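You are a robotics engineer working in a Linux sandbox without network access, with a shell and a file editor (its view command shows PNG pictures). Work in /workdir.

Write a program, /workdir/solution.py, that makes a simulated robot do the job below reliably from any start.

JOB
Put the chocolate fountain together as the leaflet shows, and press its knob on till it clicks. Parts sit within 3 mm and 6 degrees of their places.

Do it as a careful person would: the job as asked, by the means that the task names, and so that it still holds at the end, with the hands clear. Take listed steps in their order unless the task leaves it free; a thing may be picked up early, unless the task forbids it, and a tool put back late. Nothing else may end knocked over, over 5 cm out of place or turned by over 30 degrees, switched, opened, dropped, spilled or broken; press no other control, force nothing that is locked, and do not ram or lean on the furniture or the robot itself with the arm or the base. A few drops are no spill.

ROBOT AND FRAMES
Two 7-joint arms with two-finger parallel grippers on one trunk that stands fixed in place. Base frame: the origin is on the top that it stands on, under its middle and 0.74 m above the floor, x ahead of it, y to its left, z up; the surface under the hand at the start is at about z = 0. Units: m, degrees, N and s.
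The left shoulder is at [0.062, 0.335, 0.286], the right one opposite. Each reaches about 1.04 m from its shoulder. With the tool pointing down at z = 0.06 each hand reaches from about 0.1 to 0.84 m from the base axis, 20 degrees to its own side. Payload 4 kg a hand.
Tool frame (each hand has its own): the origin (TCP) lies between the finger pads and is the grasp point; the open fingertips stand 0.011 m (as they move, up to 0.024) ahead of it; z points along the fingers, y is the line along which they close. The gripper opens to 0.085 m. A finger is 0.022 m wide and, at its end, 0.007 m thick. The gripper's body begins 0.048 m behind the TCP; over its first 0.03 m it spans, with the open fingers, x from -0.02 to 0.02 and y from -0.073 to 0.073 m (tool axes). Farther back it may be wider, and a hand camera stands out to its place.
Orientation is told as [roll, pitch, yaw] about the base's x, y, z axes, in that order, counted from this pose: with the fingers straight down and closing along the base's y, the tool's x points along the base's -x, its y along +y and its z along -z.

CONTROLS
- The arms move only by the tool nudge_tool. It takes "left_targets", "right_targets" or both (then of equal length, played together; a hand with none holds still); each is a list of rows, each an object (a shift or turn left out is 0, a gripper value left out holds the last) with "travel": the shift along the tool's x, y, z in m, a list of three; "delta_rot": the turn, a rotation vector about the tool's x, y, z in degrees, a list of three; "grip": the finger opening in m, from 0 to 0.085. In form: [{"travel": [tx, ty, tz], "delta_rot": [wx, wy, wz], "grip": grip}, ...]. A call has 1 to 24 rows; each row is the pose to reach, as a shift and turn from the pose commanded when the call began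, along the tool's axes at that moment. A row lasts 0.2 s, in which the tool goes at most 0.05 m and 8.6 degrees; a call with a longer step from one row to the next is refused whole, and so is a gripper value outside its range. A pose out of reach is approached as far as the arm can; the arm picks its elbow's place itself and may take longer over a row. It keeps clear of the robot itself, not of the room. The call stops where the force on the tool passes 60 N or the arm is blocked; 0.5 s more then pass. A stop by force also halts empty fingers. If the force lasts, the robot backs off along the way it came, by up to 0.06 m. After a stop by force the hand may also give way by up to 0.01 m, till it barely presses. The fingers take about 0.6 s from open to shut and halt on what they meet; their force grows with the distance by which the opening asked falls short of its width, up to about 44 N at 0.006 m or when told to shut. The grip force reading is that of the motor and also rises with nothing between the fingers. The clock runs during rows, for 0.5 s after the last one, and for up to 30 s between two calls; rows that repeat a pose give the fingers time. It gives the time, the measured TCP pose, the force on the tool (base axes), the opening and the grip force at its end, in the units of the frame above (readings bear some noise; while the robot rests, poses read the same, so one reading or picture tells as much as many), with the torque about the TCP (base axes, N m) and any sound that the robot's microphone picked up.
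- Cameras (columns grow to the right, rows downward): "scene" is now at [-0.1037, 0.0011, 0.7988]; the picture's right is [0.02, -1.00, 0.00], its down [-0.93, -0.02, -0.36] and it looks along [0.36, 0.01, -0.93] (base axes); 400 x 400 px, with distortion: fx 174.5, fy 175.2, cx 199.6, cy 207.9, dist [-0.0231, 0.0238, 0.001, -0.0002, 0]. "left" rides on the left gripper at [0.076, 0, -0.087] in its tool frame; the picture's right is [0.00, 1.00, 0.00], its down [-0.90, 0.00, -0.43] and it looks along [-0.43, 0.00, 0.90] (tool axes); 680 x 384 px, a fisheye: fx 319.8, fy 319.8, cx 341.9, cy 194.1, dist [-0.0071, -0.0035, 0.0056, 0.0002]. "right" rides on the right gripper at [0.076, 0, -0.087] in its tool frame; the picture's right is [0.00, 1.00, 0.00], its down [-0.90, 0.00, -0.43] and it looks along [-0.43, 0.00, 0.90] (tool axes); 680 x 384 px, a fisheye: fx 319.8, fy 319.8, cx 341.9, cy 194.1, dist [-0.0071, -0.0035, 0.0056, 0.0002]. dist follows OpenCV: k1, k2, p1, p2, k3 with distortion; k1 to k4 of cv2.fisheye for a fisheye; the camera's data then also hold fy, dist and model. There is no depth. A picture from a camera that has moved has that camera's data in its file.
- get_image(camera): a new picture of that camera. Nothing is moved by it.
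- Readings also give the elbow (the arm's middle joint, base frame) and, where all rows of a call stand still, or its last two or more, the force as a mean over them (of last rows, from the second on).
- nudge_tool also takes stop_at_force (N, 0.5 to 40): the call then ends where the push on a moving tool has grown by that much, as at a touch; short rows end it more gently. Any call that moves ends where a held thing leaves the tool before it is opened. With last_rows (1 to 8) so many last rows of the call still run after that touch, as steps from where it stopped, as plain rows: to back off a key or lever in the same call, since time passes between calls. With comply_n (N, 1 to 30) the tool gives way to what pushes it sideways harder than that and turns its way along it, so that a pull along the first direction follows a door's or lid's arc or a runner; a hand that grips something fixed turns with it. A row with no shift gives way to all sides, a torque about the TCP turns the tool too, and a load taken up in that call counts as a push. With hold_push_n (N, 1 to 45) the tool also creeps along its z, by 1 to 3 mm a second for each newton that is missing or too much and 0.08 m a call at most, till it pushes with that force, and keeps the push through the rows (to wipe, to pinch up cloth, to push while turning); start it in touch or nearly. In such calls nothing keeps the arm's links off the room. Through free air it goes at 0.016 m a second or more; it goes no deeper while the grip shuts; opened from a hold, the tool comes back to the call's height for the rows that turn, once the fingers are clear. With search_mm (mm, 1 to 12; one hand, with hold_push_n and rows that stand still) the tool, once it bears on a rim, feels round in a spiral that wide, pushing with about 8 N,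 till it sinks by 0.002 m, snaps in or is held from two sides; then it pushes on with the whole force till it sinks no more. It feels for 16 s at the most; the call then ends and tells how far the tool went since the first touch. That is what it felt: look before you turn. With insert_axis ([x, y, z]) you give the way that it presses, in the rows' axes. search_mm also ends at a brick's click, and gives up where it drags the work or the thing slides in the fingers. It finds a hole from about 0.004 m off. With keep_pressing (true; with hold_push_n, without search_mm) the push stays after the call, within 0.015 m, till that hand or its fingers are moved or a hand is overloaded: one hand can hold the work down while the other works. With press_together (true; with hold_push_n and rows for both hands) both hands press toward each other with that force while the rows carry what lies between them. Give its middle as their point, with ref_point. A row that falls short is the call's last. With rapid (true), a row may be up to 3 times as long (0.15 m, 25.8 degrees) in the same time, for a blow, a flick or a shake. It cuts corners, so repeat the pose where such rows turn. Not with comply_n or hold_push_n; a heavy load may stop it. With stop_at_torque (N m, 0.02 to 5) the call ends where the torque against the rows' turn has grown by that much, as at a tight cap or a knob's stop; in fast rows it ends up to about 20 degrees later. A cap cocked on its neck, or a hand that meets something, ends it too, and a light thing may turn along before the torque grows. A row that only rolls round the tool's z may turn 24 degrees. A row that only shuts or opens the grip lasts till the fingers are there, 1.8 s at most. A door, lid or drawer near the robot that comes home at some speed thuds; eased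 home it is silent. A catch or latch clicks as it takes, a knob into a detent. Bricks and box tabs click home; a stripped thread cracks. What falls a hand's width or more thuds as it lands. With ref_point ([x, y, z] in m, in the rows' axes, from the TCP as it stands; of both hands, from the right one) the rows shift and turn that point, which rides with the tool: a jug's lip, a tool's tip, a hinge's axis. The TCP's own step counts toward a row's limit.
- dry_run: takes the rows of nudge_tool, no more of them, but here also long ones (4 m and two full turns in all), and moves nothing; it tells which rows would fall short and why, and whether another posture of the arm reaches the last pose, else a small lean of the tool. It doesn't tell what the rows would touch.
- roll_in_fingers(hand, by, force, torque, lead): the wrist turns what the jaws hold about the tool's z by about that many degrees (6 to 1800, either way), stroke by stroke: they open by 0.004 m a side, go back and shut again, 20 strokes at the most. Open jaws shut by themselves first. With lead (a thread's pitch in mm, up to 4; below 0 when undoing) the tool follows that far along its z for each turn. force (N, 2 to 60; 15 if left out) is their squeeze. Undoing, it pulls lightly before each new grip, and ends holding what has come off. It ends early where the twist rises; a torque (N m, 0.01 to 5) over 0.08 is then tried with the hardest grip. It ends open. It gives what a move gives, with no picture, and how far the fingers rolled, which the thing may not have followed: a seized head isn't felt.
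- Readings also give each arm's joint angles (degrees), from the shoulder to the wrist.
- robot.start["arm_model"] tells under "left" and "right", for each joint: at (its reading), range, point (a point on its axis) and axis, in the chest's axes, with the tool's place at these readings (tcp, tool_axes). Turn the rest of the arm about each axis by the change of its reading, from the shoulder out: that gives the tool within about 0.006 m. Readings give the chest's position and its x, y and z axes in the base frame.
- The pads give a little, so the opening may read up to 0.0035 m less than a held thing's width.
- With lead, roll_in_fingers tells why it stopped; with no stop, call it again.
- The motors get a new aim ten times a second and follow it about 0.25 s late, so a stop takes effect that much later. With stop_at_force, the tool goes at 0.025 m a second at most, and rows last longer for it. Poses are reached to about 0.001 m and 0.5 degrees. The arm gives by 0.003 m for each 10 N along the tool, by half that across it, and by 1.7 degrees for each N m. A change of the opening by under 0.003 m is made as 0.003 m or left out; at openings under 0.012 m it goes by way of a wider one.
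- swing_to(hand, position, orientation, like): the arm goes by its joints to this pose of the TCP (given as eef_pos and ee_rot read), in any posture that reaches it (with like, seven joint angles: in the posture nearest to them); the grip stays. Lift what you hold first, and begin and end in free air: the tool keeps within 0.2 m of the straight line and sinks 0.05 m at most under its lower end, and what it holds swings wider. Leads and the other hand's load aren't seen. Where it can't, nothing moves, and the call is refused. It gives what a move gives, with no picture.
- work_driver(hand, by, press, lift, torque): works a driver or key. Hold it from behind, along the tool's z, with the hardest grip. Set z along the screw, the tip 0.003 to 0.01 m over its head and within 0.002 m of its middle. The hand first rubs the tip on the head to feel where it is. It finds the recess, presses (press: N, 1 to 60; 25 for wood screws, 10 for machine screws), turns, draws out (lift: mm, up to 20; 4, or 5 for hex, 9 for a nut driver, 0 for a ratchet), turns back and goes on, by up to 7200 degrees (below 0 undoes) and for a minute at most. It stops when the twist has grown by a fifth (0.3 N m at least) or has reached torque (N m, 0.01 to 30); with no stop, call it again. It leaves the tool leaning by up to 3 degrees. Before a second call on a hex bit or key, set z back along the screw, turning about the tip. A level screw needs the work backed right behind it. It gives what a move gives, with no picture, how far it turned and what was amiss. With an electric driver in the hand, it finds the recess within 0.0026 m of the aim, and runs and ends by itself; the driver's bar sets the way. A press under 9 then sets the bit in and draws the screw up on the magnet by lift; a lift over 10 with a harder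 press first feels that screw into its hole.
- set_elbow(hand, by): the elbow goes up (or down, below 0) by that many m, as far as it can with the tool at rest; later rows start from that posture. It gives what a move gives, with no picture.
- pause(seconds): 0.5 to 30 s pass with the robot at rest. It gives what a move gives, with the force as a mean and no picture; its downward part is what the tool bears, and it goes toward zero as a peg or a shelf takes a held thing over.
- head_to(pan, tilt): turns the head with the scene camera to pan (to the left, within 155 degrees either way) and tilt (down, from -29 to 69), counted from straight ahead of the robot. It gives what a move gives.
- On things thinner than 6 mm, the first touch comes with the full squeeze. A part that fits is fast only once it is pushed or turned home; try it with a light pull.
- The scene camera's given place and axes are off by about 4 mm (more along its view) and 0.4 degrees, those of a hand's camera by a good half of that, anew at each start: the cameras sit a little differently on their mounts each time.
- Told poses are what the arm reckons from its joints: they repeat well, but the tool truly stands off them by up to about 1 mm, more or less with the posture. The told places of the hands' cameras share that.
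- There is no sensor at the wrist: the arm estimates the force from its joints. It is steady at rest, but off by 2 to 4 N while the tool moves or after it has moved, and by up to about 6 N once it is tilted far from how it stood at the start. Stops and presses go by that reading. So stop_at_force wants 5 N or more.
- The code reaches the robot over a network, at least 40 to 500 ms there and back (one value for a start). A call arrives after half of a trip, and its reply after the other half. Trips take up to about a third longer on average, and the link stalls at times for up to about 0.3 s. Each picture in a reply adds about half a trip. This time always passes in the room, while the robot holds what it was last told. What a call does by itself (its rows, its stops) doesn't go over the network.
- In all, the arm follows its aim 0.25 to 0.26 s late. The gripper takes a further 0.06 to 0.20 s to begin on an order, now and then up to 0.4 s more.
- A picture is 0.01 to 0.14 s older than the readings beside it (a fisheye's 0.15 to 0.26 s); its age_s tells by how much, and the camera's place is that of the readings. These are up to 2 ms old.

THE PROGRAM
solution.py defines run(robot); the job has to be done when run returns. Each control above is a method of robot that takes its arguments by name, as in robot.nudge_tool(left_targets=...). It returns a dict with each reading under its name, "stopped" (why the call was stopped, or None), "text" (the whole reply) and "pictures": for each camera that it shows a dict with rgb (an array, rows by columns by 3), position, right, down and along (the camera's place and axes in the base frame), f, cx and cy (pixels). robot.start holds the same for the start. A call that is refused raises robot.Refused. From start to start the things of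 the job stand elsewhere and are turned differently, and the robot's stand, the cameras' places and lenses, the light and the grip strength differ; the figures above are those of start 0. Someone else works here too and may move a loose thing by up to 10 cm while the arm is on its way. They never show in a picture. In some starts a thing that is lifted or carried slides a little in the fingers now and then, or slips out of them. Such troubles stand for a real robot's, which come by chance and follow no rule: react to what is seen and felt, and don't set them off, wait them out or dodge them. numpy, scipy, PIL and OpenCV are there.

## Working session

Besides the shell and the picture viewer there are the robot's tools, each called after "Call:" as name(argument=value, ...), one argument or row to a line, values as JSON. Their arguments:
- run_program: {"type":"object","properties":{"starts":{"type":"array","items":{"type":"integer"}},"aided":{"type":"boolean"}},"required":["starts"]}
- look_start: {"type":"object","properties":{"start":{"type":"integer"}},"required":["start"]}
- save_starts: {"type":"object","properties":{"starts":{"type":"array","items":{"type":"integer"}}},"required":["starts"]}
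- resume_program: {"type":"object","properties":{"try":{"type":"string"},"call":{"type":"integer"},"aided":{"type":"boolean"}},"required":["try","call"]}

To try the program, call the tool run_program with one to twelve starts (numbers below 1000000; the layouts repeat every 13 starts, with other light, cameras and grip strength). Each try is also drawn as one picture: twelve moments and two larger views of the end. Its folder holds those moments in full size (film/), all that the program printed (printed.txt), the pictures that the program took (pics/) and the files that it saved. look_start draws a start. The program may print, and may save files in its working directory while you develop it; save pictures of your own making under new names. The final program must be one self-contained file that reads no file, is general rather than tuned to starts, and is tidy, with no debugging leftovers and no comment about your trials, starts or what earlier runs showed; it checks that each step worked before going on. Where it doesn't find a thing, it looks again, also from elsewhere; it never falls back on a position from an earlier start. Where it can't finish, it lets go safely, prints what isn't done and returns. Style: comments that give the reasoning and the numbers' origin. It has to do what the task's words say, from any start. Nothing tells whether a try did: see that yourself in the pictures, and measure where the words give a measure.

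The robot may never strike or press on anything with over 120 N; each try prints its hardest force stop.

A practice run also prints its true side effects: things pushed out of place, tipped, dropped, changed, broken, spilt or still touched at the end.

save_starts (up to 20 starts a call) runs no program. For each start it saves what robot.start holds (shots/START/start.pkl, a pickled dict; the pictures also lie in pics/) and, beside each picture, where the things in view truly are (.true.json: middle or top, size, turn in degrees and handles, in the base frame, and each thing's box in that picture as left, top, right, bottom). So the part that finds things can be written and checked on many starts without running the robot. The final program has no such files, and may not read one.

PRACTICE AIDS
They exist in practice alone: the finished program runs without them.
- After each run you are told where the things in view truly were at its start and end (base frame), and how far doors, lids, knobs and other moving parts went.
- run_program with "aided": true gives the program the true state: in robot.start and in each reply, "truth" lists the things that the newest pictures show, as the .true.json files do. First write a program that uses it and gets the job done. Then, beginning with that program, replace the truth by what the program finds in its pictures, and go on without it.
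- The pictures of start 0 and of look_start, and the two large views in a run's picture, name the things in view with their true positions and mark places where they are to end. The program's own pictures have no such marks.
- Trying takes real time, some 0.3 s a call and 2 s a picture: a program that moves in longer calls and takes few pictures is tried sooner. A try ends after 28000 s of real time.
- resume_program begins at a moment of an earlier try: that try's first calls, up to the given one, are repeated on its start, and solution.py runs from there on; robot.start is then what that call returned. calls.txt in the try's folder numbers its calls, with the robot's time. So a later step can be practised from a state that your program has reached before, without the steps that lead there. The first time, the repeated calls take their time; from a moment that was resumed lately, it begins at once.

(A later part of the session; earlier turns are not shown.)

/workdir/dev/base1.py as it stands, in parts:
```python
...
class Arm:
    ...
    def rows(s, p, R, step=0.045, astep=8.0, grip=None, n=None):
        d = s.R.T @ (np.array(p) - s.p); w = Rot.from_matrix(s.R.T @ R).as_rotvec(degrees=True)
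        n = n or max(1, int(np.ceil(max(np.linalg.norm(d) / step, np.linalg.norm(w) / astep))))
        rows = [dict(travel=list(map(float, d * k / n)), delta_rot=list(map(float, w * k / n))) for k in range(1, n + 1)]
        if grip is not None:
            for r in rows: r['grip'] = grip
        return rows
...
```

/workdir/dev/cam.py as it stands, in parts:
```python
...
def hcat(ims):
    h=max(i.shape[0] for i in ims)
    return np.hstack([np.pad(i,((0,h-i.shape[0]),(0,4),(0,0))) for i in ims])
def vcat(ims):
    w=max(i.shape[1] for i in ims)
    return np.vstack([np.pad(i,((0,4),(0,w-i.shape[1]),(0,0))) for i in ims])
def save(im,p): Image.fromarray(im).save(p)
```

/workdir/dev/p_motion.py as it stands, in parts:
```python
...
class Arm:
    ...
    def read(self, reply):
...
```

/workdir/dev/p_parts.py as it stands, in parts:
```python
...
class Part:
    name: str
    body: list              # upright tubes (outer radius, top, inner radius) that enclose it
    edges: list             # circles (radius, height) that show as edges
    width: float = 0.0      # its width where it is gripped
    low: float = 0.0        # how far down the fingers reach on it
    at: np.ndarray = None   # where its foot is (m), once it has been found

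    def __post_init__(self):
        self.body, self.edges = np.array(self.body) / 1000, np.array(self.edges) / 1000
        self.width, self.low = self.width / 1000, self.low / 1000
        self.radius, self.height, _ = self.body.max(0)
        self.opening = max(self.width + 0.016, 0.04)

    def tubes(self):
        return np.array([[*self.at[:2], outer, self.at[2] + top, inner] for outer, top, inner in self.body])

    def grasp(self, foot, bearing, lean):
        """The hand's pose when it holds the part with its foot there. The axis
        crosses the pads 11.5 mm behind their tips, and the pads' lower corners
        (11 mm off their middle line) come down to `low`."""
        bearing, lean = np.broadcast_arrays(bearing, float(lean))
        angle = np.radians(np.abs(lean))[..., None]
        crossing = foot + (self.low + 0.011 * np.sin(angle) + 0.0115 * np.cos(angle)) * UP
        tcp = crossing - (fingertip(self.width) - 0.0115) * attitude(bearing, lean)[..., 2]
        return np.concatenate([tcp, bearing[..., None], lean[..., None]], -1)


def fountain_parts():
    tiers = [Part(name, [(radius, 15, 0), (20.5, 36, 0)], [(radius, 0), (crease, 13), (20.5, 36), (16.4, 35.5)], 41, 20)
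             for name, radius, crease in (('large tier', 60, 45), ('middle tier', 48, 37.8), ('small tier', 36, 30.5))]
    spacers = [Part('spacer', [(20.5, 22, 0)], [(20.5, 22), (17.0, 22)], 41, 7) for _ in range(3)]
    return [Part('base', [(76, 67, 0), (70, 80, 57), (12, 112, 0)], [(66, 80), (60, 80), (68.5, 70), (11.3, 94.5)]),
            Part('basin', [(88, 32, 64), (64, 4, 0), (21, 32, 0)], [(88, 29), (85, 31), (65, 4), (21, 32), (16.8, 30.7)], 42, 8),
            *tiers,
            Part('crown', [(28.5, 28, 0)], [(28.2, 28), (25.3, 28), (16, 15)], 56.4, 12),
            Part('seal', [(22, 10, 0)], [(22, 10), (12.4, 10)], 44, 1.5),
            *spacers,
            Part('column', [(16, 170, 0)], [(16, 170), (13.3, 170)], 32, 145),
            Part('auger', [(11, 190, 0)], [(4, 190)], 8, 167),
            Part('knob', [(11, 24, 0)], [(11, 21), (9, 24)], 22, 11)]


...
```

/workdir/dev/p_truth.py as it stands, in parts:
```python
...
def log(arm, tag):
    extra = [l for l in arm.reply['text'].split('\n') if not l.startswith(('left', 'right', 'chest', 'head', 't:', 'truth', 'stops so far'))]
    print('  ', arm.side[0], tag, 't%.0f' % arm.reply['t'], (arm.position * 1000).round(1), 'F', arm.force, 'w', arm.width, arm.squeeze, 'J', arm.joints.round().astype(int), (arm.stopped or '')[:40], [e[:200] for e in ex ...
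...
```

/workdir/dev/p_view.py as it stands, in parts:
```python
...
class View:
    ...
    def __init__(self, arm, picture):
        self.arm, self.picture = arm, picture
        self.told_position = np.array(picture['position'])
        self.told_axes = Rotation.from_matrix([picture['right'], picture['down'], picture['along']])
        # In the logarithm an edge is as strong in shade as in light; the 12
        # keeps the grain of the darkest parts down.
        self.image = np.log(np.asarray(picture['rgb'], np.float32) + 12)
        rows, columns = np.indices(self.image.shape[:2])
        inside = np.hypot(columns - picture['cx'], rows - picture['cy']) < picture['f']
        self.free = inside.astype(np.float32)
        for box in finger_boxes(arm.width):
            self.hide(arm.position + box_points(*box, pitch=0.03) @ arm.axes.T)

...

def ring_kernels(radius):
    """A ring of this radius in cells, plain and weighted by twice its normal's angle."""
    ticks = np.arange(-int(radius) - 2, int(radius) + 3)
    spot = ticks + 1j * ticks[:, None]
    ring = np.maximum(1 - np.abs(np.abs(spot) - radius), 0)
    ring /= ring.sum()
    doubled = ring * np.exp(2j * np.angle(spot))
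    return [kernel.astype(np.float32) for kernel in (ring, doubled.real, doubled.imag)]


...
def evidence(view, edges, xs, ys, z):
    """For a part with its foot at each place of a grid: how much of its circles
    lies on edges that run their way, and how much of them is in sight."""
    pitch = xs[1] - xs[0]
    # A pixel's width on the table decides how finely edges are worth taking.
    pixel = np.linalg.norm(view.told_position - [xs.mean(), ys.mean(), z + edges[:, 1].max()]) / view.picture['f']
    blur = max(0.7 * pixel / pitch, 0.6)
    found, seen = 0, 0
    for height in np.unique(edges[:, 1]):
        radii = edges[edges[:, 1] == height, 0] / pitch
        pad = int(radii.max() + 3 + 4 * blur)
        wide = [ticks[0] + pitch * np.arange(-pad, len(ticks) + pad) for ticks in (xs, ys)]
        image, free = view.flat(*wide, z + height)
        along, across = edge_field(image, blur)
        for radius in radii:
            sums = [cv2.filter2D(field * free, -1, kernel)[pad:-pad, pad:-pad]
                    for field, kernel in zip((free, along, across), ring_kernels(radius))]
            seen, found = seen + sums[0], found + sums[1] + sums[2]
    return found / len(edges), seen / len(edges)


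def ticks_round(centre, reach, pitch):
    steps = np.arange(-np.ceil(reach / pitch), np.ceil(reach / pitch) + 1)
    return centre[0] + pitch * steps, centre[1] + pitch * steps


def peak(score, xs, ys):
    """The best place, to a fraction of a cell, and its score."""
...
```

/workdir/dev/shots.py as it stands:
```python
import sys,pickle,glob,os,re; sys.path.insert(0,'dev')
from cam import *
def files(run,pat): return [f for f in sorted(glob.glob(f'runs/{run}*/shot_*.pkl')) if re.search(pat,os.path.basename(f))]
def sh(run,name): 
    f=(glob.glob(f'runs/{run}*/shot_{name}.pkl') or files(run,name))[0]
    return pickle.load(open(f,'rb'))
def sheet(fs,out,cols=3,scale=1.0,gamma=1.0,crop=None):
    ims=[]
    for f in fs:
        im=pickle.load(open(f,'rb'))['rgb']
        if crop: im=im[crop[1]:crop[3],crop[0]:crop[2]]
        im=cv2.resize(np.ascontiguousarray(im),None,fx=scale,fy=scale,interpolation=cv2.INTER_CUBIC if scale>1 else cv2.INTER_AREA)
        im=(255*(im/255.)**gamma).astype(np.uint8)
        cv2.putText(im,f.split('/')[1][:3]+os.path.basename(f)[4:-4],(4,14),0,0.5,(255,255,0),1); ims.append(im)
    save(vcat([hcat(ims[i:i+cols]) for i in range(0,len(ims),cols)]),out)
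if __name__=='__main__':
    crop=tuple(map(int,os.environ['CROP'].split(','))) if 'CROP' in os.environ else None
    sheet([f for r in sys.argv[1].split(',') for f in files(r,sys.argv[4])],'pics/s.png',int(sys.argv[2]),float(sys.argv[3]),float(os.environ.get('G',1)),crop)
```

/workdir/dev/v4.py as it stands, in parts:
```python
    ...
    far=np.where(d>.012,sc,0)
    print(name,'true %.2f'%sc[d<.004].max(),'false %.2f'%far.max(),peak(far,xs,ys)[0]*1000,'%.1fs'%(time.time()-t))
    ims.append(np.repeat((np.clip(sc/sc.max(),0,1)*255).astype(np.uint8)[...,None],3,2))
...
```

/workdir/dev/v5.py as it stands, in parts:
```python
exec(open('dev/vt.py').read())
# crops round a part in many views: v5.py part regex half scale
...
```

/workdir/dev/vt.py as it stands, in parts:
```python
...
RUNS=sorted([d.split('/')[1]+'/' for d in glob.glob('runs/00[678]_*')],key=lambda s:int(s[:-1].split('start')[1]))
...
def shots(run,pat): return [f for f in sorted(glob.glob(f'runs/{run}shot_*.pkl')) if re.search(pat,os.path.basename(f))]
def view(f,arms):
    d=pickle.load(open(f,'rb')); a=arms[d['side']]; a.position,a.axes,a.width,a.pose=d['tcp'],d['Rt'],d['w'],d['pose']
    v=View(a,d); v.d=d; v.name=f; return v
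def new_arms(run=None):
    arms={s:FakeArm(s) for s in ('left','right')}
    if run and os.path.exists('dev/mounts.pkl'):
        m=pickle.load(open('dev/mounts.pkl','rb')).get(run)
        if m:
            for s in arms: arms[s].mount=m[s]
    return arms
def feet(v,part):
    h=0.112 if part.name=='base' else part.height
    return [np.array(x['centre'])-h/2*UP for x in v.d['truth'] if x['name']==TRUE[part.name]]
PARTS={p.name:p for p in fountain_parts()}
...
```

View /workdir/pics/s.png

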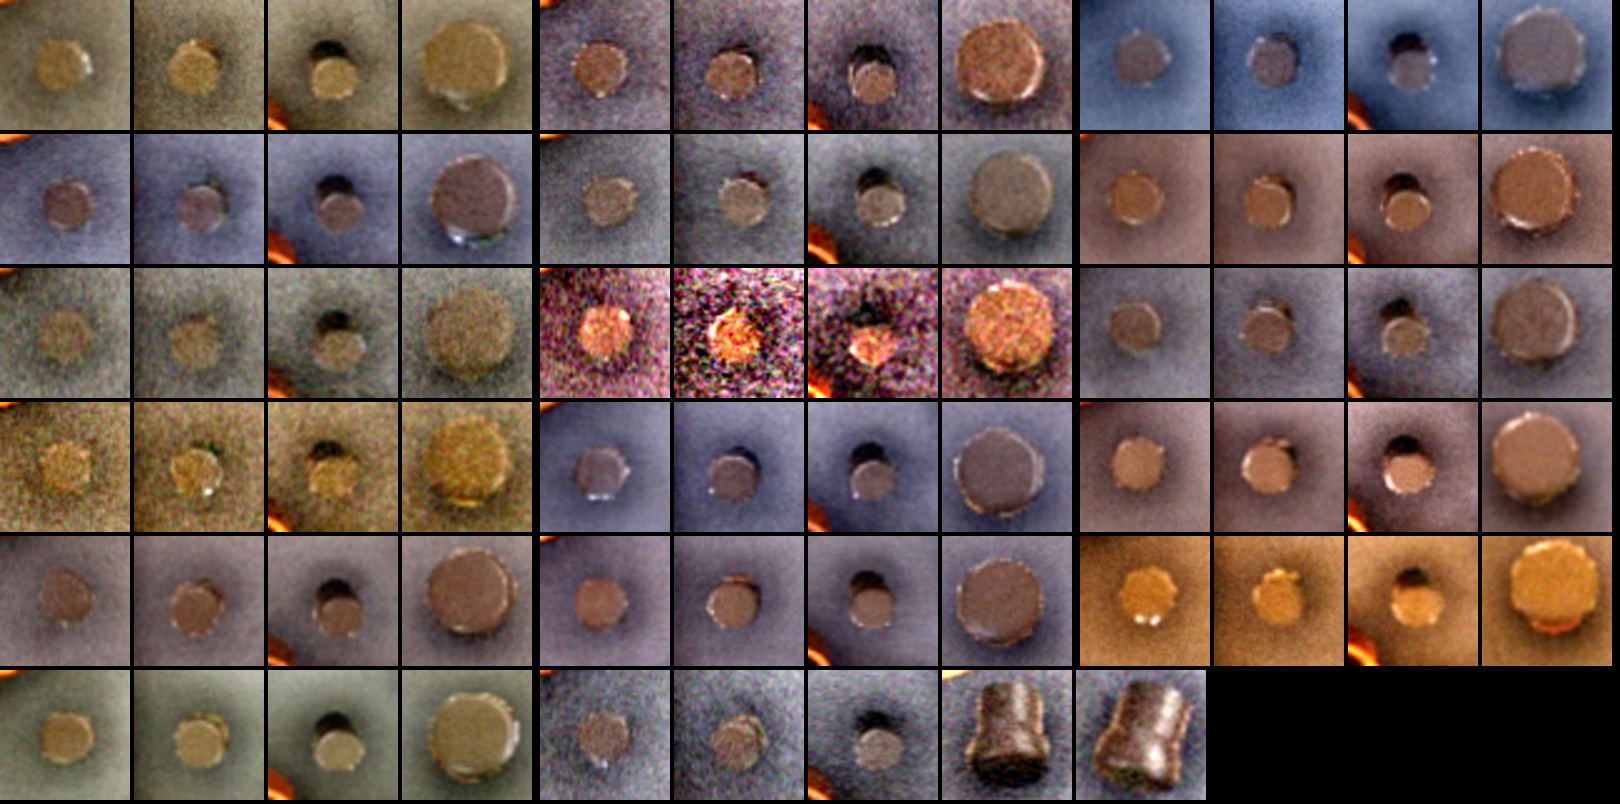

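```bash
cd /workdir; G=.7 python3 dev/shots.py 008_start12 3 .78 '(knob|auger|column)_'
```

```text
(no output)
```

View /workdir/pics/s.png

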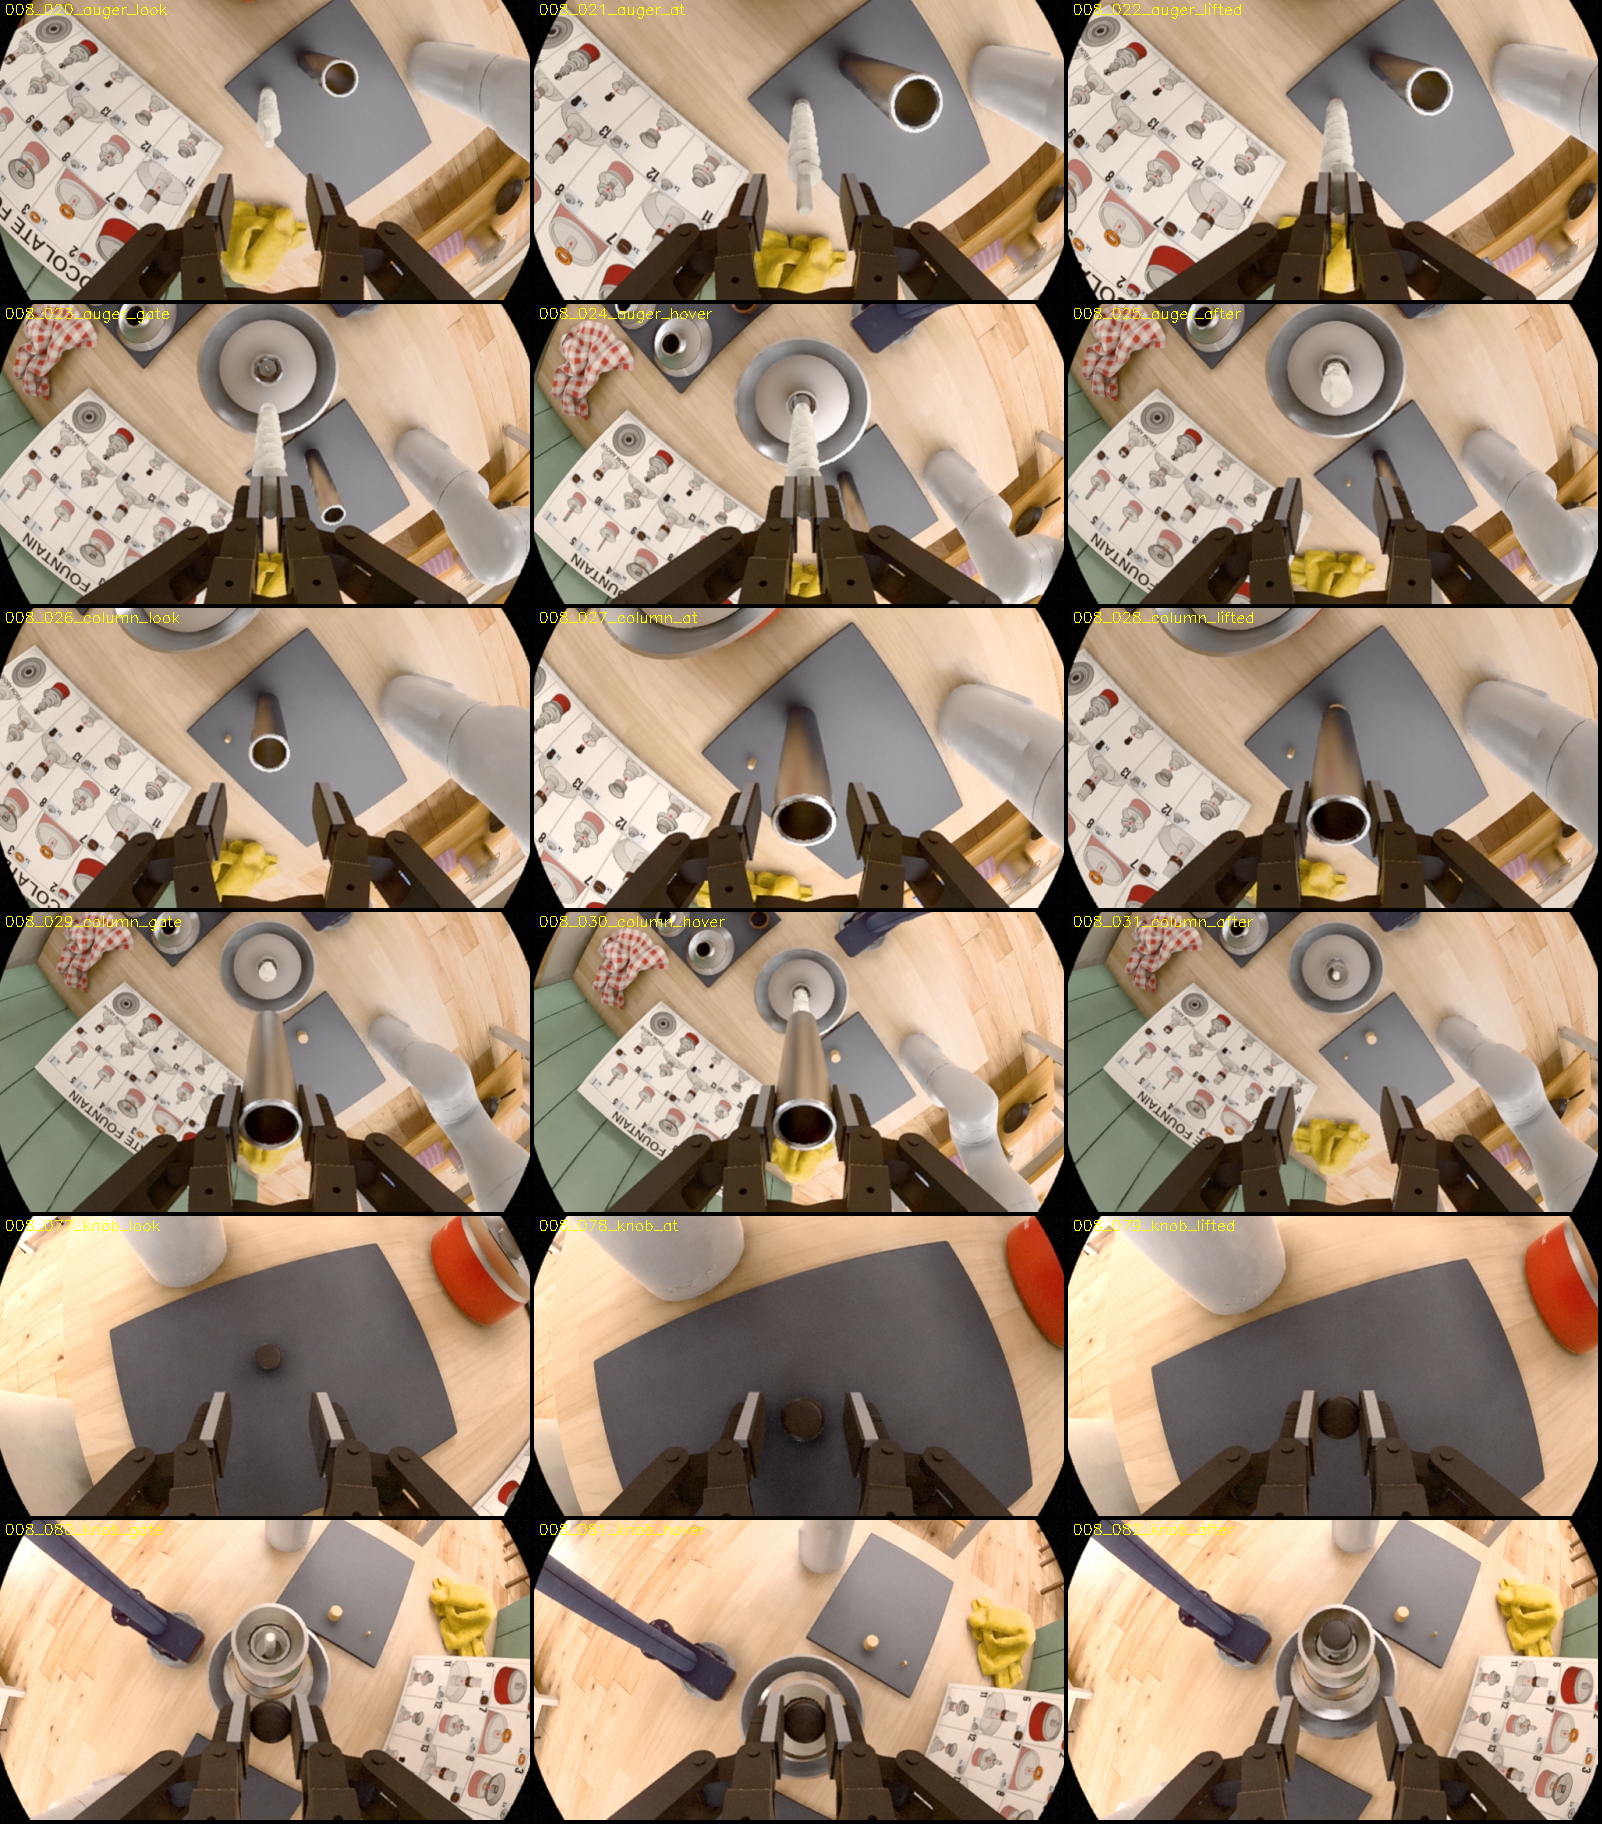

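```bash
cd /workdir; python3 - <<'E'
import glob,re
for d in sorted(glob.glob('runs/00[78]_*'),key=lambda s:int(s.split('start')[1])):
    cur=None; out=[]
    for l in open(d+'/printed.txt'):
        m=re.match(r'^([a-z ]+) (left|right) merit',l)
        if m: cur=m.group(1)
        m=re.search(r'(gate|hover): held off \[([^\]]*)\] (\S+)',l)
        if m:
            v=[float(x) for x in m.group(2).split()]; t=m.group(3)
            t=0 if t=='None' else float(t)
            if max(map(abs,v))>1.5 or t>1: out.append('%s %s %s %s'%(cur,m.group(1)[0],v,t))
    print(d[5:],'; '.join(out))
E
grep -h -B3 -A2 LOST runs/00[78]*/printed.txt | cut -c1-220
```

```text
007_start0 
007_start2 
007_start3 knob h [-2.0, -0.0, 1.0] 0.0
008_start4 small tier g [-0.6, 2.1, -0.0] 0.0
008_start5 spacer g [-1.1, 2.2, 1.0] 0.0; spacer h [0.0, -2.0, -0.0] 0.0; spacer g [-0.4, 1.6, 1.0] 1.0; small tier g [0.2, 2.2, -0.0] 0.0; knob h [0.0, 2.0, -0.0] 1.0
008_start6 spacer g [0.9, -1.5, 3.0] 3.0; spacer h [1.0, 0.0, -0.0] 4.0
008_start7 seal g [0.2, -1.9, -1.0] 0.0
007_start8 
008_start9 
008_start10 
008_start11 
008_start12 spacer g [-1.1, 1.2, 2.0] 0.0; spacer g [-0.4, 1.6, -0.0] 0.0
008_start13 spacer g [-0.4, 1.7, 1.0] 0.0; large tier g [-0.9, 1.7, -1.0] 0.0; spacer g [-1.5, 1.7, 1.0] 0.0; small tier g [-0.6, 2.1, -0.0] 0.0; crown h [-1.0, 2.0, 1.0] 0.0; knob h [-1.0, 2.0, -0.0] 1.0
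008_start14 auger g [-0.0, -0.3, -2.0] 0.0; spacer g [-0.4, 1.6, -0.0] 0.0
008_start15 
008_start16 column h [-2.0, -1.0, -0.0] 0.0; knob g [1.9, -0.8, -0.0] 85.0; knob h [0.0, -3.0, -0.0] 85.0
column left merit 2.72 [  0.23     0.197    0.1786 240.       0.    ] 240.0
   l grip t141 [229.8 197.1 178.8] F [ 2.7 -0.6  0.7] w 0.0318 43.7 J [-13   0 -49 134  -1  46  84]  
   lifted [0. 0. 0.] 0
   l LOST t142 [229.6 196.5 208.7] F [1.4 0.8 0.6] w 0.0 6.0 J [-14  -6 -46 131  -6  54  92] stopped in row 2 (left hand): the held t 
   now (array([0.23 , 0.197, 0.01 ]), 0)
   now (array([0.23 , 0.197, 0.01 ]), 0)
--
large tier right merit 2.13 [  0.2876  -0.1959   0.0517 120.     -56.    ] 120.0
   r grip t232 [ 287.6 -196.5   52.1] F [ 0.1  1.7 -1.2] w 0.0404 33.2 J [-42  63 -40 120  -9  44 137]  
   lifted [ 0.    -0.002  0.   ] 0
   r LOST t233 [ 287.6 -196.2   82. ] F [1.  2.8 0.4] w 0.0 23.6 J [-43  59 -42 121 -10  47 135] stopped in row 1 (right hand): the held  
   now (array([ 0.283, -0.19 ,  0.01 ]), 0)
   now (array([ 0.283, -0.19 ,  0.01 ]), 0)
--
spacer right merit 1.49 [  0.1604  -0.2804   0.0413 220.     -40.    ] 110.0
   r grip t323 [ 160.5 -280.5   40.9] F [0.  0.  3.2] w 0.0407 25.0 J [ 14  48 -28 132  26  49 153]  
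   lifted [0.    0.    0.031] 0
   r LOST t328 [ 216.4 -130.7  258.8] F [-2.1 -3.1  0.7] w 0.0 18.4 J [-10  15 -31 116 -25  77 136] stopped in row 13 (right hand): the held ['heard: thud']
   now (array([ 0.199, -0.146,  0.01 ]), 0)
   now (array([ 0.199, -0.146,  0.01 ]), 0)
--
   SWING NOT CLEAR [ -6.1   3.9 -30.4 112.1 -40.1  73.7 110.4] [-52.3262  49.674  -64.3974 104.0717  25.9144  93.1009 143.8596] (np.True_, np.True_)
   r grip t377 [ 233.7 -391.2   54.4] F [ 0.1 -0.3 -2.9] w 0.0403 33.8 J [-50  60 -55 118  38  73 136]  
   lifted [0.   0.   0.03] 0
   r LOST t381 [ 233.1 -224.9  231.9] F [-1.  -2.9 -2.8] w 0.0 17.4 J [-55  34 -74 119  -1  71 119] stopped in row 6 (right hand): the held  
   now (array([ 0.218, -0.28 ,  0.01 ]), 0)
   now (array([ 0.218, -0.28 ,  0.01 ]), 0)
--
   SWING NOT CLEAR [ -7.8   3.  -29.5 112.7 -39.7  75.5 112.1] [-44.9578  40.9824 -47.9276 104.3059  18.9482  88.2033 156.3136] (np.True_, np.True_)
   r grip t380 [ 234.2 -391.4   54.6] F [1.1 0.9 2.4] w 0.0404 42.1 J [-43  53 -42 118  30  66 148]  
   lifted [ 0.004 -0.002  0.   ] 0
   r LOST t381 [ 234.4 -391.4   84.6] F [0.4 0.4 2.1] w 0.0 33.2 J [-44  49 -44 118  27  70 150] stopped in row 2 (right hand): the held  
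   now (array([ 0.231, -0.392,  0.01 ]), 0)
   now (array([ 0.231, -0.392,  0.01 ]), 0)
--
column left merit 2.68 [  0.23     0.197    0.1786 240.       0.    ] 240.0
   l grip t136 [229.9 197.  178.9] F [ 0.  -0.5 -0.2] w 0.0319 34.5 J [-13   0 -49 134   0  46  84]  
   lifted [0.    0.    0.002] 1
   l LOST t138 [229.6 197.3 220.3] F [-0.7  0.7 -1.7] w 0.0 25.1 J [-14  -8 -45 129  -7  57  93] stopped in row 1 (left hand): the held t 
   now (array([0.23 , 0.196, 0.01 ]), 0)
   now (array([0.23 , 0.196, 0.01 ]), 0)
--
middle tier right merit 2.40 [  0.2996  -0.3234   0.0543 130.     -40.    ] 110.0
   r grip t279 [ 300.1 -323.6   54.1] F [-0.5  0.1 -0.3] w 0.0408 33.5 J [-50  54 -42 116  11  54 133]  
   lifted [0.   0.   0.03] 0
   r LOST t283 [ 259.1 -152.3  289.2] F [-0.5  1.3 -0.4] w 0.0 24.6 J [-61  11 -68 120 -29  71 120] stopped in row 7 (right hand): the held  ['heard: thud']
   now (array([ 0.206, -0.206,  0.01 ]), 0)
   now (array([ 0.206, -0.206,  0.01 ]), 0)
```

```bash
cd /workdir; python3 - <<'E'
s=open('dev/p_view.py').read()
i=s.index('def ring_kernels'); 
new='''def ring_kernel(inner, outer):
    """Averages over a ring (radii in cells). Also gives each cell's direction from the middle."""
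    ticks = np.arange(-int(outer) - 1, int(outer) + 2)
    spot = ticks + 1j * ticks[:, None]
    ring = np.clip(np.minimum(np.abs(spot) - inner, outer - np.abs(spot)) + 0.5, 0, 1)
    return ring / ring.sum(), np.angle(spot)


def filtered(values, kernel):
    return cv2.filter2D(values, -1, kernel.astype(np.float32))


def edge_evidence(image, free, blur, radii):
    """For circles round each cell: how much of them lies on edges that run
    their way, and how much of them is in sight."""
    image = cv2.GaussianBlur(image, (0, 0), blur)
    dx, dy = (cv2.Sobel(image, cv2.CV_32F, *way, ksize=1) * blur for way in ((1, 0), (0, 1)))
    xx, yy, xy = (cv2.transform(a * b, np.ones((1, 3))) for a, b in ((dx, dx), (dy, dy), (dx, dy)))
    # Any clear edge counts alike, whichever side is the brighter, since steel
    # mirrors what is round it. Steps of under about 10 % fade out with the grain.
    weight = free / (2 * cv2.GaussianBlur(xx + yy, (0, 0), 2 * blur) + 0.01)
    found, seen = 0, 0
    for radius in radii:
        ring, angle = ring_kernel(radius - 0.5, radius + 0.5)
        found += filtered((xx - yy) * weight, ring * np.cos(2 * angle))
        found += filtered(2 * xy * weight, ring * np.sin(2 * angle))
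        seen += filtered(free, ring)
    return found, seen


def spot_evidence(image, free, blur, radii, tint):
    """For a disc round each cell: how clearly its tint stands out from a ring
    round it, against the unevenness of both, and how much of it is in sight."""
    tone = cv2.GaussianBlur(image @ np.float32(tint), (0, 0), blur)
    means, unevenness = [], 0.03 ** 2
    for inner, outer in ((radii[1], radii[2]), (-1, radii[0])):
        ring, _ = ring_kernel(inner, outer)
        seen, total, squares = (filtered(free * tone ** power, ring) for power in range(3))
        means.append(total / (seen + 1e-3))
        unevenness = unevenness + np.abs(squares / (seen + 1e-3) - means[-1] ** 2)
    step = means[1] - means[0]
    return seen * step / np.sqrt(step ** 2 + 16 * unevenness), seen


def evidence(view, part, xs, ys, z):
    """For a part with its foot at each place of a grid: how much of its marks
    the picture bears out, and how much of them is in sight."""
    pitch = xs[1] - xs[0]
    found, seen = 0, 0
    marks = part.edges if part.tint is None else part.spots
    for height in np.unique(marks[:, -1]):
        radii = marks[marks[:, -1] == height, :-1].ravel() / pitch
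        # A pixel's width at that distance decides how fine a detail is worth taking.
        pixel = np.linalg.norm(view.told_position - [xs.mean(), ys.mean(), z + height]) / view.picture['f']
        blur = max(0.7 * pixel / pitch, 0.6)
        pad = int(radii.max() + 3 + 4 * blur)
        wide = [ticks[0] + pitch * np.arange(-pad, len(ticks) + pad) for ticks in (xs, ys)]
        flat = view.flat(*wide, z + height)
        sums = edge_evidence(*flat, blur, radii) if part.tint is None else spot_evidence(*flat, blur, radii, part.tint)
        found, seen = found + sums[0][pad:-pad, pad:-pad], seen + sums[1][pad:-pad, pad:-pad]
    return found / len(marks), seen / len(marks)


'''
j=s.index('def ticks_round')
open('dev/p_view.py','w').write(s[:i]+new+s[j:])
s=open('dev/p_parts.py').read()
s=s.replace("    at: np.ndarray = None ","    spots: list = ()\n    tint: tuple = None\n    at: np.ndarray = None ")
s=s.replace("        self.width, self.low =","        self.spots = np.array(self.spots) / 1000\n        self.width, self.low =")
s=s.replace("[(4, 190)], 8, 167)","[(4, 190)], 8, 167, [(6, 12, 20, z) for z in range(20, 160, 20)] + [(3.5, 5, 10, 186)], (0, 0, 1))")
s=s.replace("[(11, 21), (9, 24)], 22, 11)","[(11, 21), (9, 24)], 22, 11, [(10, 11.5, 16, 23)], (1, 0, -1))")
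open('dev/p_parts.py','w').write(s)
E
cat > dev/v6.py <<'E'
exec(open('dev/vt.py').read())
# global maps for some parts, all starts
xs=np.arange(.08,.42,.002); ys=np.arange(-.5,.5,.002); ims=[]
for run in RUNS:
    arms=new_arms(); V=[view(f,arms) for f in shots(run,'survey')]; print(run,end=' ')
    for name in sys.argv[1].split(','):
        p=PARTS[name]; t=time.time(); F=0;S=0
        for v in V:
            f,s=evidence(v,p,xs,ys,0 if name=='base' else .01); f=cv2.dilate(f,np.ones((3,3))); F=F+f;S=S+s
        sc=F/(S+.7); tr=[f for v in V for f in feet(v,p)]
        d=np.min([np.hypot(xs-f[0],ys[:,None]-f[1]) for f in tr],0)
        ok=d>.012
        for q in PARTS.values():
            if q is not p:
                for f in {tuple(f) for v in V for f in feet(v,q)}: ok&=np.hypot(xs-f[0],ys[:,None]-f[1])>q.radius+p.radius-.006
        far=np.where(ok,sc,0)
        print(name,'true %.2f'%sc[d<.004].max(),'false %.2f'%far.max(),peak(far,xs,ys)[0].round(3)*1000,'%.1fs'%(time.time()-t),end=' | ')
        if len(ims)<8: ims.append(np.repeat((np.clip(sc/sc.max(),0,1)*255).astype(np.uint8)[...,None],3,2))
    print()
save(hcat(ims),'pics/s.png')
E
python3 dev/v6.py knob,auger
```

```text
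007_start0/ knob true 0.40 false 0.25 [ 412. -291.] 0.4s | auger true 0.25 false 0.20 [293. 203.] 1.6s | 
006_start1/ knob true 0.46 false 0.26 [ 412. -294.] 0.2s | auger true 0.23 false 0.16 [317. 191.] 1.3s | 
007_start2/ knob true 0.42 false 0.25 [ 412. -288.] 0.2s | auger true 0.23 false 0.20 [293. 203.] 1.3s | 
007_start3/ knob true 0.44 false 0.26 [ 414. -292.] 0.2s | auger true 0.22 false 0.19 [293. 203.] 1.3s | 
008_start4/ knob true 0.46 false 0.27 [ 414. -291.] 0.2s | auger true 0.23 false 0.18 [293. 203.] 1.3s | 
008_start5/ knob true 0.40 false 0.23 [ 383. -338.] 0.2s | auger true 0.22 false 0.16 [315. 187.] 1.3s | 
008_start6/ knob true 0.37 false 0.25 [ 414. -292.] 0.2s | auger true 0.24 false 0.16 [293. 203.] 1.3s | 
008_start7/ knob true 0.44 false 0.27 [ 411. -290.] 0.2s | auger true 0.26 false 0.19 [311. 185.] 1.3s | 
007_start8/ knob true 0.39 false 0.23 [ 212. -275.] 0.2s | auger true 0.23 false 0.16 [293. 203.] 1.3s | 
008_start9/ knob true 0.27 false 0.26 [ 411. -291.] 0.2s | auger true 0.23 false 0.18 [311. 185.] 1.4s | 
008_start10/ knob true 0.44 false 0.24 [ 379. -288.] 0.2s | auger true 0.24 false 0.18 [295. 207.] 1.3s | 
008_start11/ knob true 0.46 false 0.24 [ 411. -288.] 0.2s | auger true 0.26 false 0.19 [295. 207.] 1.3s | 
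008_start12/ knob true 0.42 false 0.27 [ 415. -293.] 0.2s | auger true 0.21 false 0.16 [293. 203.] 1.3s | 
008_start13/ knob true 0.45 false 0.24 [ 410. -290.] 0.2s | auger true 0.22 false 0.17 [311. 185.] 1.3s | 
008_start14/ knob true 0.39 false 0.27 [ 412. -289.] 0.2s | auger true 0.24 false 0.18 [295. 207.] 1.3s | 
008_start15/ knob true 0.42 false 0.25 [ 413. -292.] 0.2s | auger true 0.24 false 0.17 [311. 185.] 1.3s | 
008_start16/ knob true 0.42 false 0.26 [ 414. -293.] 0.2s | auger true 0.24 false 0.19 [295. 207.] 1.3s | 
```

View /workdir/pics/s.png

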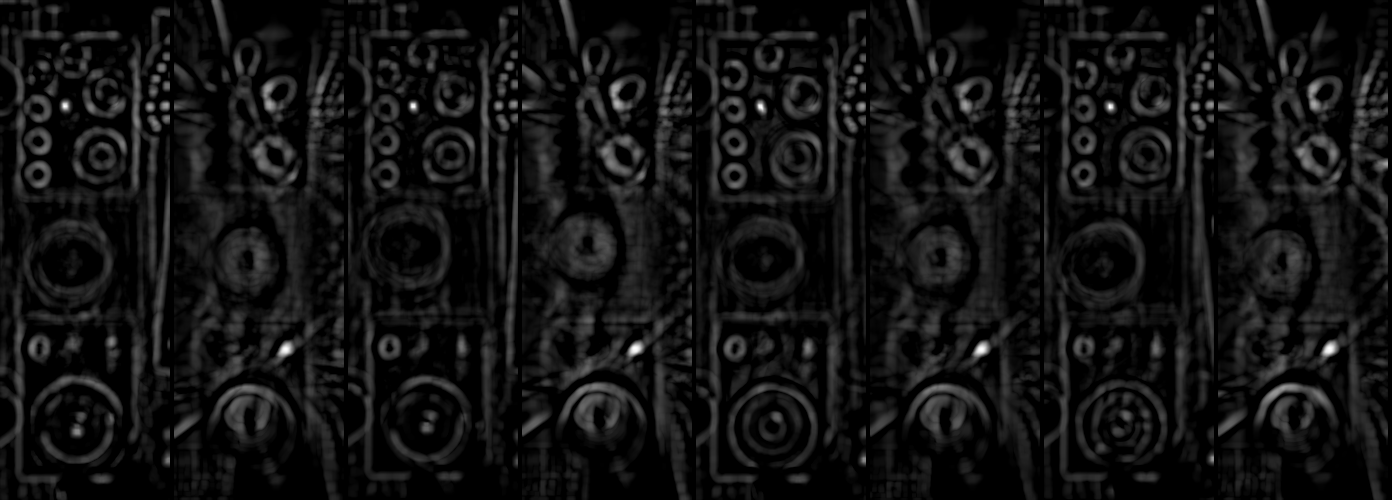

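```bash
cd /workdir; cat > dev/v7.py <<'E'
exec(open('dev/vt.py').read())
p=PARTS['knob']
for run in RUNS[:16]:
    arms=new_arms(); print(run[4:],end=' ')
    for f in shots(run,'004_survey|knob_look|knob_at')[:3]:
        v=view(f,arms); ft=feet(v,p)[0]; xs,ys=ticks_round(ft,.022,.0005)
        im,fr=v.flat(xs,ys,ft[2]+.023); d=np.hypot(xs-ft[0],ys[:,None]-ft[1])
        a=im[d<.007].mean(0); b=im[(d>.014)&(d<.019)&(fr>.9)].mean(0)
        print((np.exp(a)-12).round().astype(int),(a-b).round(2),int(np.percentile(v.d['rgb'][...,1],90)),end=' | ')
    print()
E
python3 dev/v7.py
```

```text
start0/ [27 21 12] [ 0.1   0.01 -0.17] 175 | [29 22 12] [ 0.03 -0.08 -0.26] 150 | [19 13  5] [ 0.04 -0.1  -0.31] 126 | 
start1/ [22 14 11] [ 0.17  0.   -0.2 ] 158 | [22 14 10] [ 0.11 -0.06 -0.27] 123 | [12  6  4] [ 0.17 -0.03 -0.2 ] 103 | 
start2/ [21 18 19] [ 0.09 -0.12 -0.28] 201 | [25 22 24] [ 0.1  -0.08 -0.19] 172 | [13 10 13] [ 0.05 -0.19 -0.3 ] 145 | 
start3/ [21 14 14] [-0.02 -0.22 -0.36] 189 | [23 17 16] [-0.09 -0.28 -0.41] 160 | [13  7  6] [-0.12 -0.39 -0.58] 143 | 
start4/ [27 21 18] [ 0.15  0.01 -0.13] 182 | [32 27 23] [ 0.04 -0.08 -0.21] 161 | [17 12  9] [ 0.02 -0.16 -0.33] 131 | 
start5/ [25 16 11] [ 0.1   0.01 -0.13] 157 | [26 16 11] [ 0.04 -0.09 -0.25] 128 | [17  8  3] [ 0.   -0.16 -0.39] 112 | 
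start6/ [27 21 14] [ 0.12  0.   -0.15] 185 | [31 24 17] [ 0.06 -0.07 -0.23] 165 | [21 15  8] [ 0.11 -0.06 -0.26] 149 | 
start7/ [17  9  6] [0.33 0.24 0.05] 158 | [19 11  7] [ 0.24  0.12 -0.09] 128 | [10  5  3] [ 0.19  0.03 -0.14] 101 | 
start8/ [24 17 14] [ 0.03 -0.11 -0.27] 161 | [28 20 18] [ 0.04 -0.11 -0.24] 146 | [15  8  5] [ 0.02 -0.19 -0.42] 117 | 
start9/ [26 18  8] [ 0.17  0.11 -0.01] 169 | [25 17  6] [ 0.06 -0.03 -0.26] 143 | [17 10  3] [ 0.05 -0.08 -0.25] 125 | 
start10/ [29 23 26] [ 0.13  0.01 -0.08] 194 | [27 21 22] [ 0.03 -0.09 -0.19] 156 | [15 10 11] [-0.01 -0.24 -0.37] 140 | 
start11/ [28 18 13] [ 0.25  0.16 -0.04] 202 | [30 20 15] [ 0.2   0.08 -0.09] 178 | [20 11  7] [ 0.18  0.   -0.21] 135 | 
start12/ [37 26 21] [-0.02 -0.17 -0.32] 225 | [42 28 21] [-0.05 -0.24 -0.43] 215 | [26 15  9] [ 0.03 -0.21 -0.49] 178 | 
start13/ [24 16 13] [ 0.19  0.03 -0.17] 184 | [26 17 15] [ 0.05 -0.13 -0.3 ] 168 | [22 12 10] [ 0.09 -0.17 -0.4 ] 161 | 
start14/ [22 13  4] [ 0.18  0.12 -0.05] 161 | [23 14  5] [ 0.15  0.08 -0.1 ] 128 | [17  9  2] [ 0.15  0.04 -0.09] 113 | 
start15/ [17 13  7] [ 0.12 -0.04 -0.2 ] 145 | [21 17 11] [ 0.1  -0.02 -0.17] 122 | [17 13  6] [ 0.09 -0.08 -0.29] 126 | 
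```

```bash
cd /workdir; python3 - <<'E'
s=open('dev/p_view.py').read()
s=s.replace("""        self.image = np.log(np.asarray(picture['rgb'], np.float32) + 12)
""","""        self.image = np.log(np.asarray(picture['rgb'], np.float32) + 12)
        self.image -= np.percentile(self.image[..., 1], 90)
""")
s=s.replace("def spot_evidence(image, free, blur, radii, tint):","def spot_evidence(tone, free, radii):")
s=s.replace("    tone = cv2.GaussianBlur(image @ np.float32(tint), (0, 0), blur)\n","")
s=s.replace("part.edges if part.tint is None else part.spots","part.spots if part.tone else part.edges")
s=s.replace("""        flat = view.flat(*wide, z + height)
        sums = edge_evidence(*flat, blur, radii) if part.tint is None else spot_evidence(*flat, blur, radii, part.tint)
""","""        image, free = view.flat(*wide, z + height)
        if part.tone:
            sums = spot_evidence(part.tone(cv2.GaussianBlur(image, (0, 0), 1.5 * blur)), free, radii)
        else:
            sums = edge_evidence(image, free, blur, radii)
""")
open('dev/p_view.py','w').write(s)
s=open('dev/p_parts.py').read()
s=s.replace("tint: tuple = None","tone: object = None")
s=s.replace("(0, 0, 1))","whiteness)").replace("(1, 0, -1))","dark_warmth)")
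s=s.replace("def fountain_parts","""def whiteness(image):
    \"\"\"White plastic has more blue in it than wood or slate.\"\"\"
    return image[..., 2]


def dark_warmth(image):
    \"\"\"The knob is as dark as the slate boards but less blue. What is brighter
    than half the picture's white doesn't count at all.\"\"\"
    return np.clip(-2 * image[..., 1] - 1, 0, 1) * (1 + image[..., 0] - image[..., 2])


def fountain_parts""")
open('dev/p_parts.py','w').write(s)
E
python3 dev/v6.py knob
```

```text
007_start0/ knob true 0.35 false 0.26 [ 388. -256.] 0.3s | 
006_start1/ knob true 0.42 false 0.26 [ 390. -258.] 0.3s | 
007_start2/ knob true 0.39 false 0.24 [ 389. -252.] 0.2s | 
007_start3/ knob true 0.39 false 0.25 [ 390. -257.] 0.2s | 
008_start4/ knob true 0.39 false 0.22 [ 390. -255.] 0.2s | 
008_start5/ knob true 0.34 false 0.23 [ 383. -338.] 0.2s | 
008_start6/ knob true 0.32 false 0.23 [ 390. -257.] 0.2s | 
008_start7/ knob true 0.39 false 0.27 [ 388. -254.] 0.2s | 
007_start8/ knob true 0.35 false 0.21 [ 212. -275.] 0.2s | 
008_start9/ knob true 0.24 false 0.28 [ 388. -256.] 0.2s | 
008_start10/ knob true 0.38 false 0.20 [ 389. -255.] 0.2s | 
008_start11/ knob true 0.38 false 0.23 [ 388. -251.] 0.2s | 
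008_start12/ knob true 0.38 false 0.28 [ 390. -258.] 0.2s | 
008_start13/ knob true 0.41 false 0.23 [ 387. -254.] 0.2s | 
008_start14/ knob true 0.32 false 0.28 [ 389. -253.] 0.2s | 
008_start15/ knob true 0.35 false 0.21 [ 389. -258.] 0.2s | 
008_start16/ knob true 0.37 false 0.21 [ 390. -256.] 0.2s | 
```

```bash
cd /workdir; cat > dev/v8.py <<'E'
exec(open('dev/vt.py').read())
p=PARTS['knob']; rows=[]
xs=np.arange(.1,.42,.001); ys=np.arange(-.44,-.12,.001)
for k in (9,12):
    run=RUNS[k]; arms=new_arms(); ims=[]
    for f in shots(run,'00[4-7]_survey'):
        v=view(f,arms); im,fr=v.flat(xs,ys,.033); im=cv2.GaussianBlur(im,(0,0),1.2)
        t=p.tone(im)*fr
        ims.append(np.repeat((np.clip(t/2,0,1)*255).astype(np.uint8)[...,None],3,2))
    rows.append(hcat(ims)); ims=[]
    for f in shots(run,'00[4-7]_survey'):
        v=view(f,arms); im,fr=v.flat(xs,ys,.033); im=cv2.GaussianBlur(im,(0,0),1.2)
        ims.append((np.clip(np.exp(im)**.6*fr[...,None],0,1)*255).astype(np.uint8))
    rows.append(hcat(ims))
save(vcat(rows),'pics/s.png')
E
python3 dev/v8.py
```

```text
(no output)
```

View /workdir/pics/s.png

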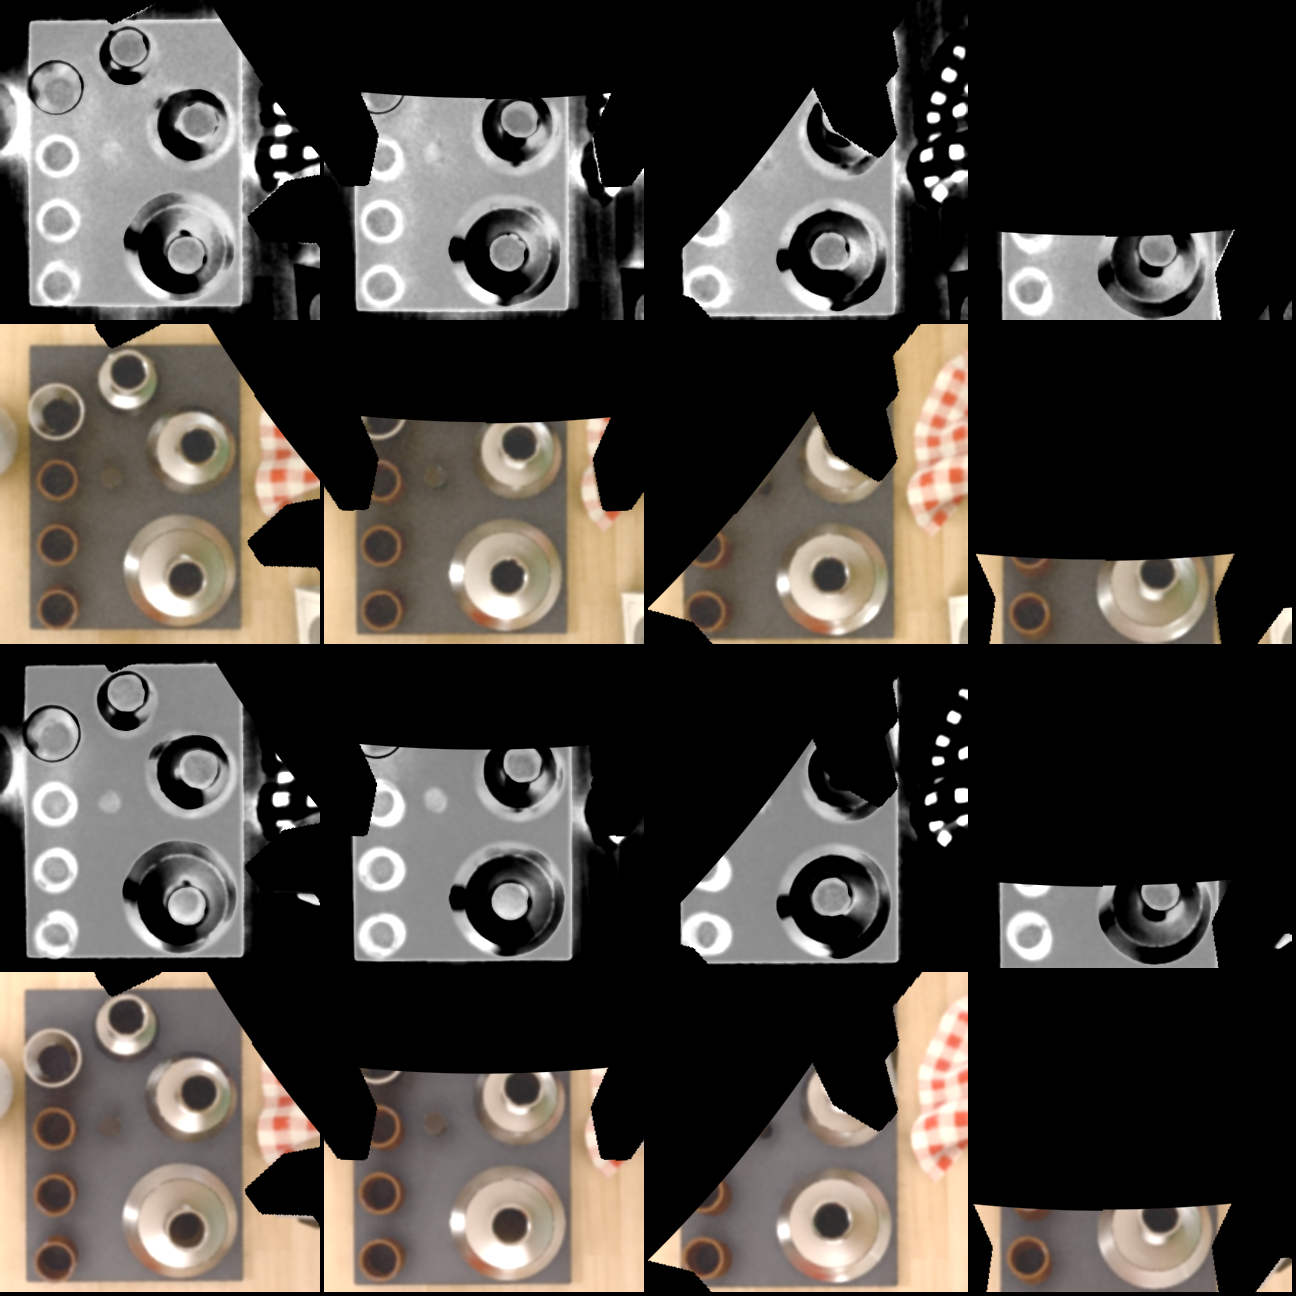

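```bash
cd /workdir; sed -i 's/np.clip(-2 \* image\[..., 1\] - 1, 0, 1)/np.clip(-3 * image[..., 0] - 2, 0, 1)/' dev/p_parts.py; python3 dev/v6.py knob
```

```text
007_start0/ knob true 0.35 false 0.20 [331. 332.] 0.2s | 
006_start1/ knob true 0.42 false 0.19 [ 339. -151.] 0.2s | 
007_start2/ knob true 0.39 false 0.18 [329. 332.] 0.2s | 
007_start3/ knob true 0.39 false 0.18 [ 335. -142.] 0.2s | 
008_start4/ knob true 0.39 false 0.20 [ 221. -279.] 0.2s | 
008_start5/ knob true 0.34 false 0.18 [ 406. -479.] 0.2s | 
008_start6/ knob true 0.32 false 0.17 [310. 285.] 0.2s | 
008_start7/ knob true 0.39 false 0.19 [137. 336.] 0.2s | 
007_start8/ knob true 0.35 false 0.21 [ 212. -275.] 0.2s | 
008_start9/ knob true 0.24 false 0.17 [ 337. -148.] 0.2s | 
008_start10/ knob true 0.38 false 0.19 [333. 337.] 0.2s | 
008_start11/ knob true 0.38 false 0.18 [336. 350.] 0.2s | 
008_start12/ knob true 0.38 false 0.18 [143. 226.] 0.2s | 
008_start13/ knob true 0.41 false 0.18 [332. 331.] 0.2s | 
008_start14/ knob true 0.32 false 0.18 [334. 337.] 0.2s | 
008_start15/ knob true 0.35 false 0.19 [334. 335.] 0.2s | 
008_start16/ knob true 0.37 false 0.19 [334. 338.] 0.2s | 
```

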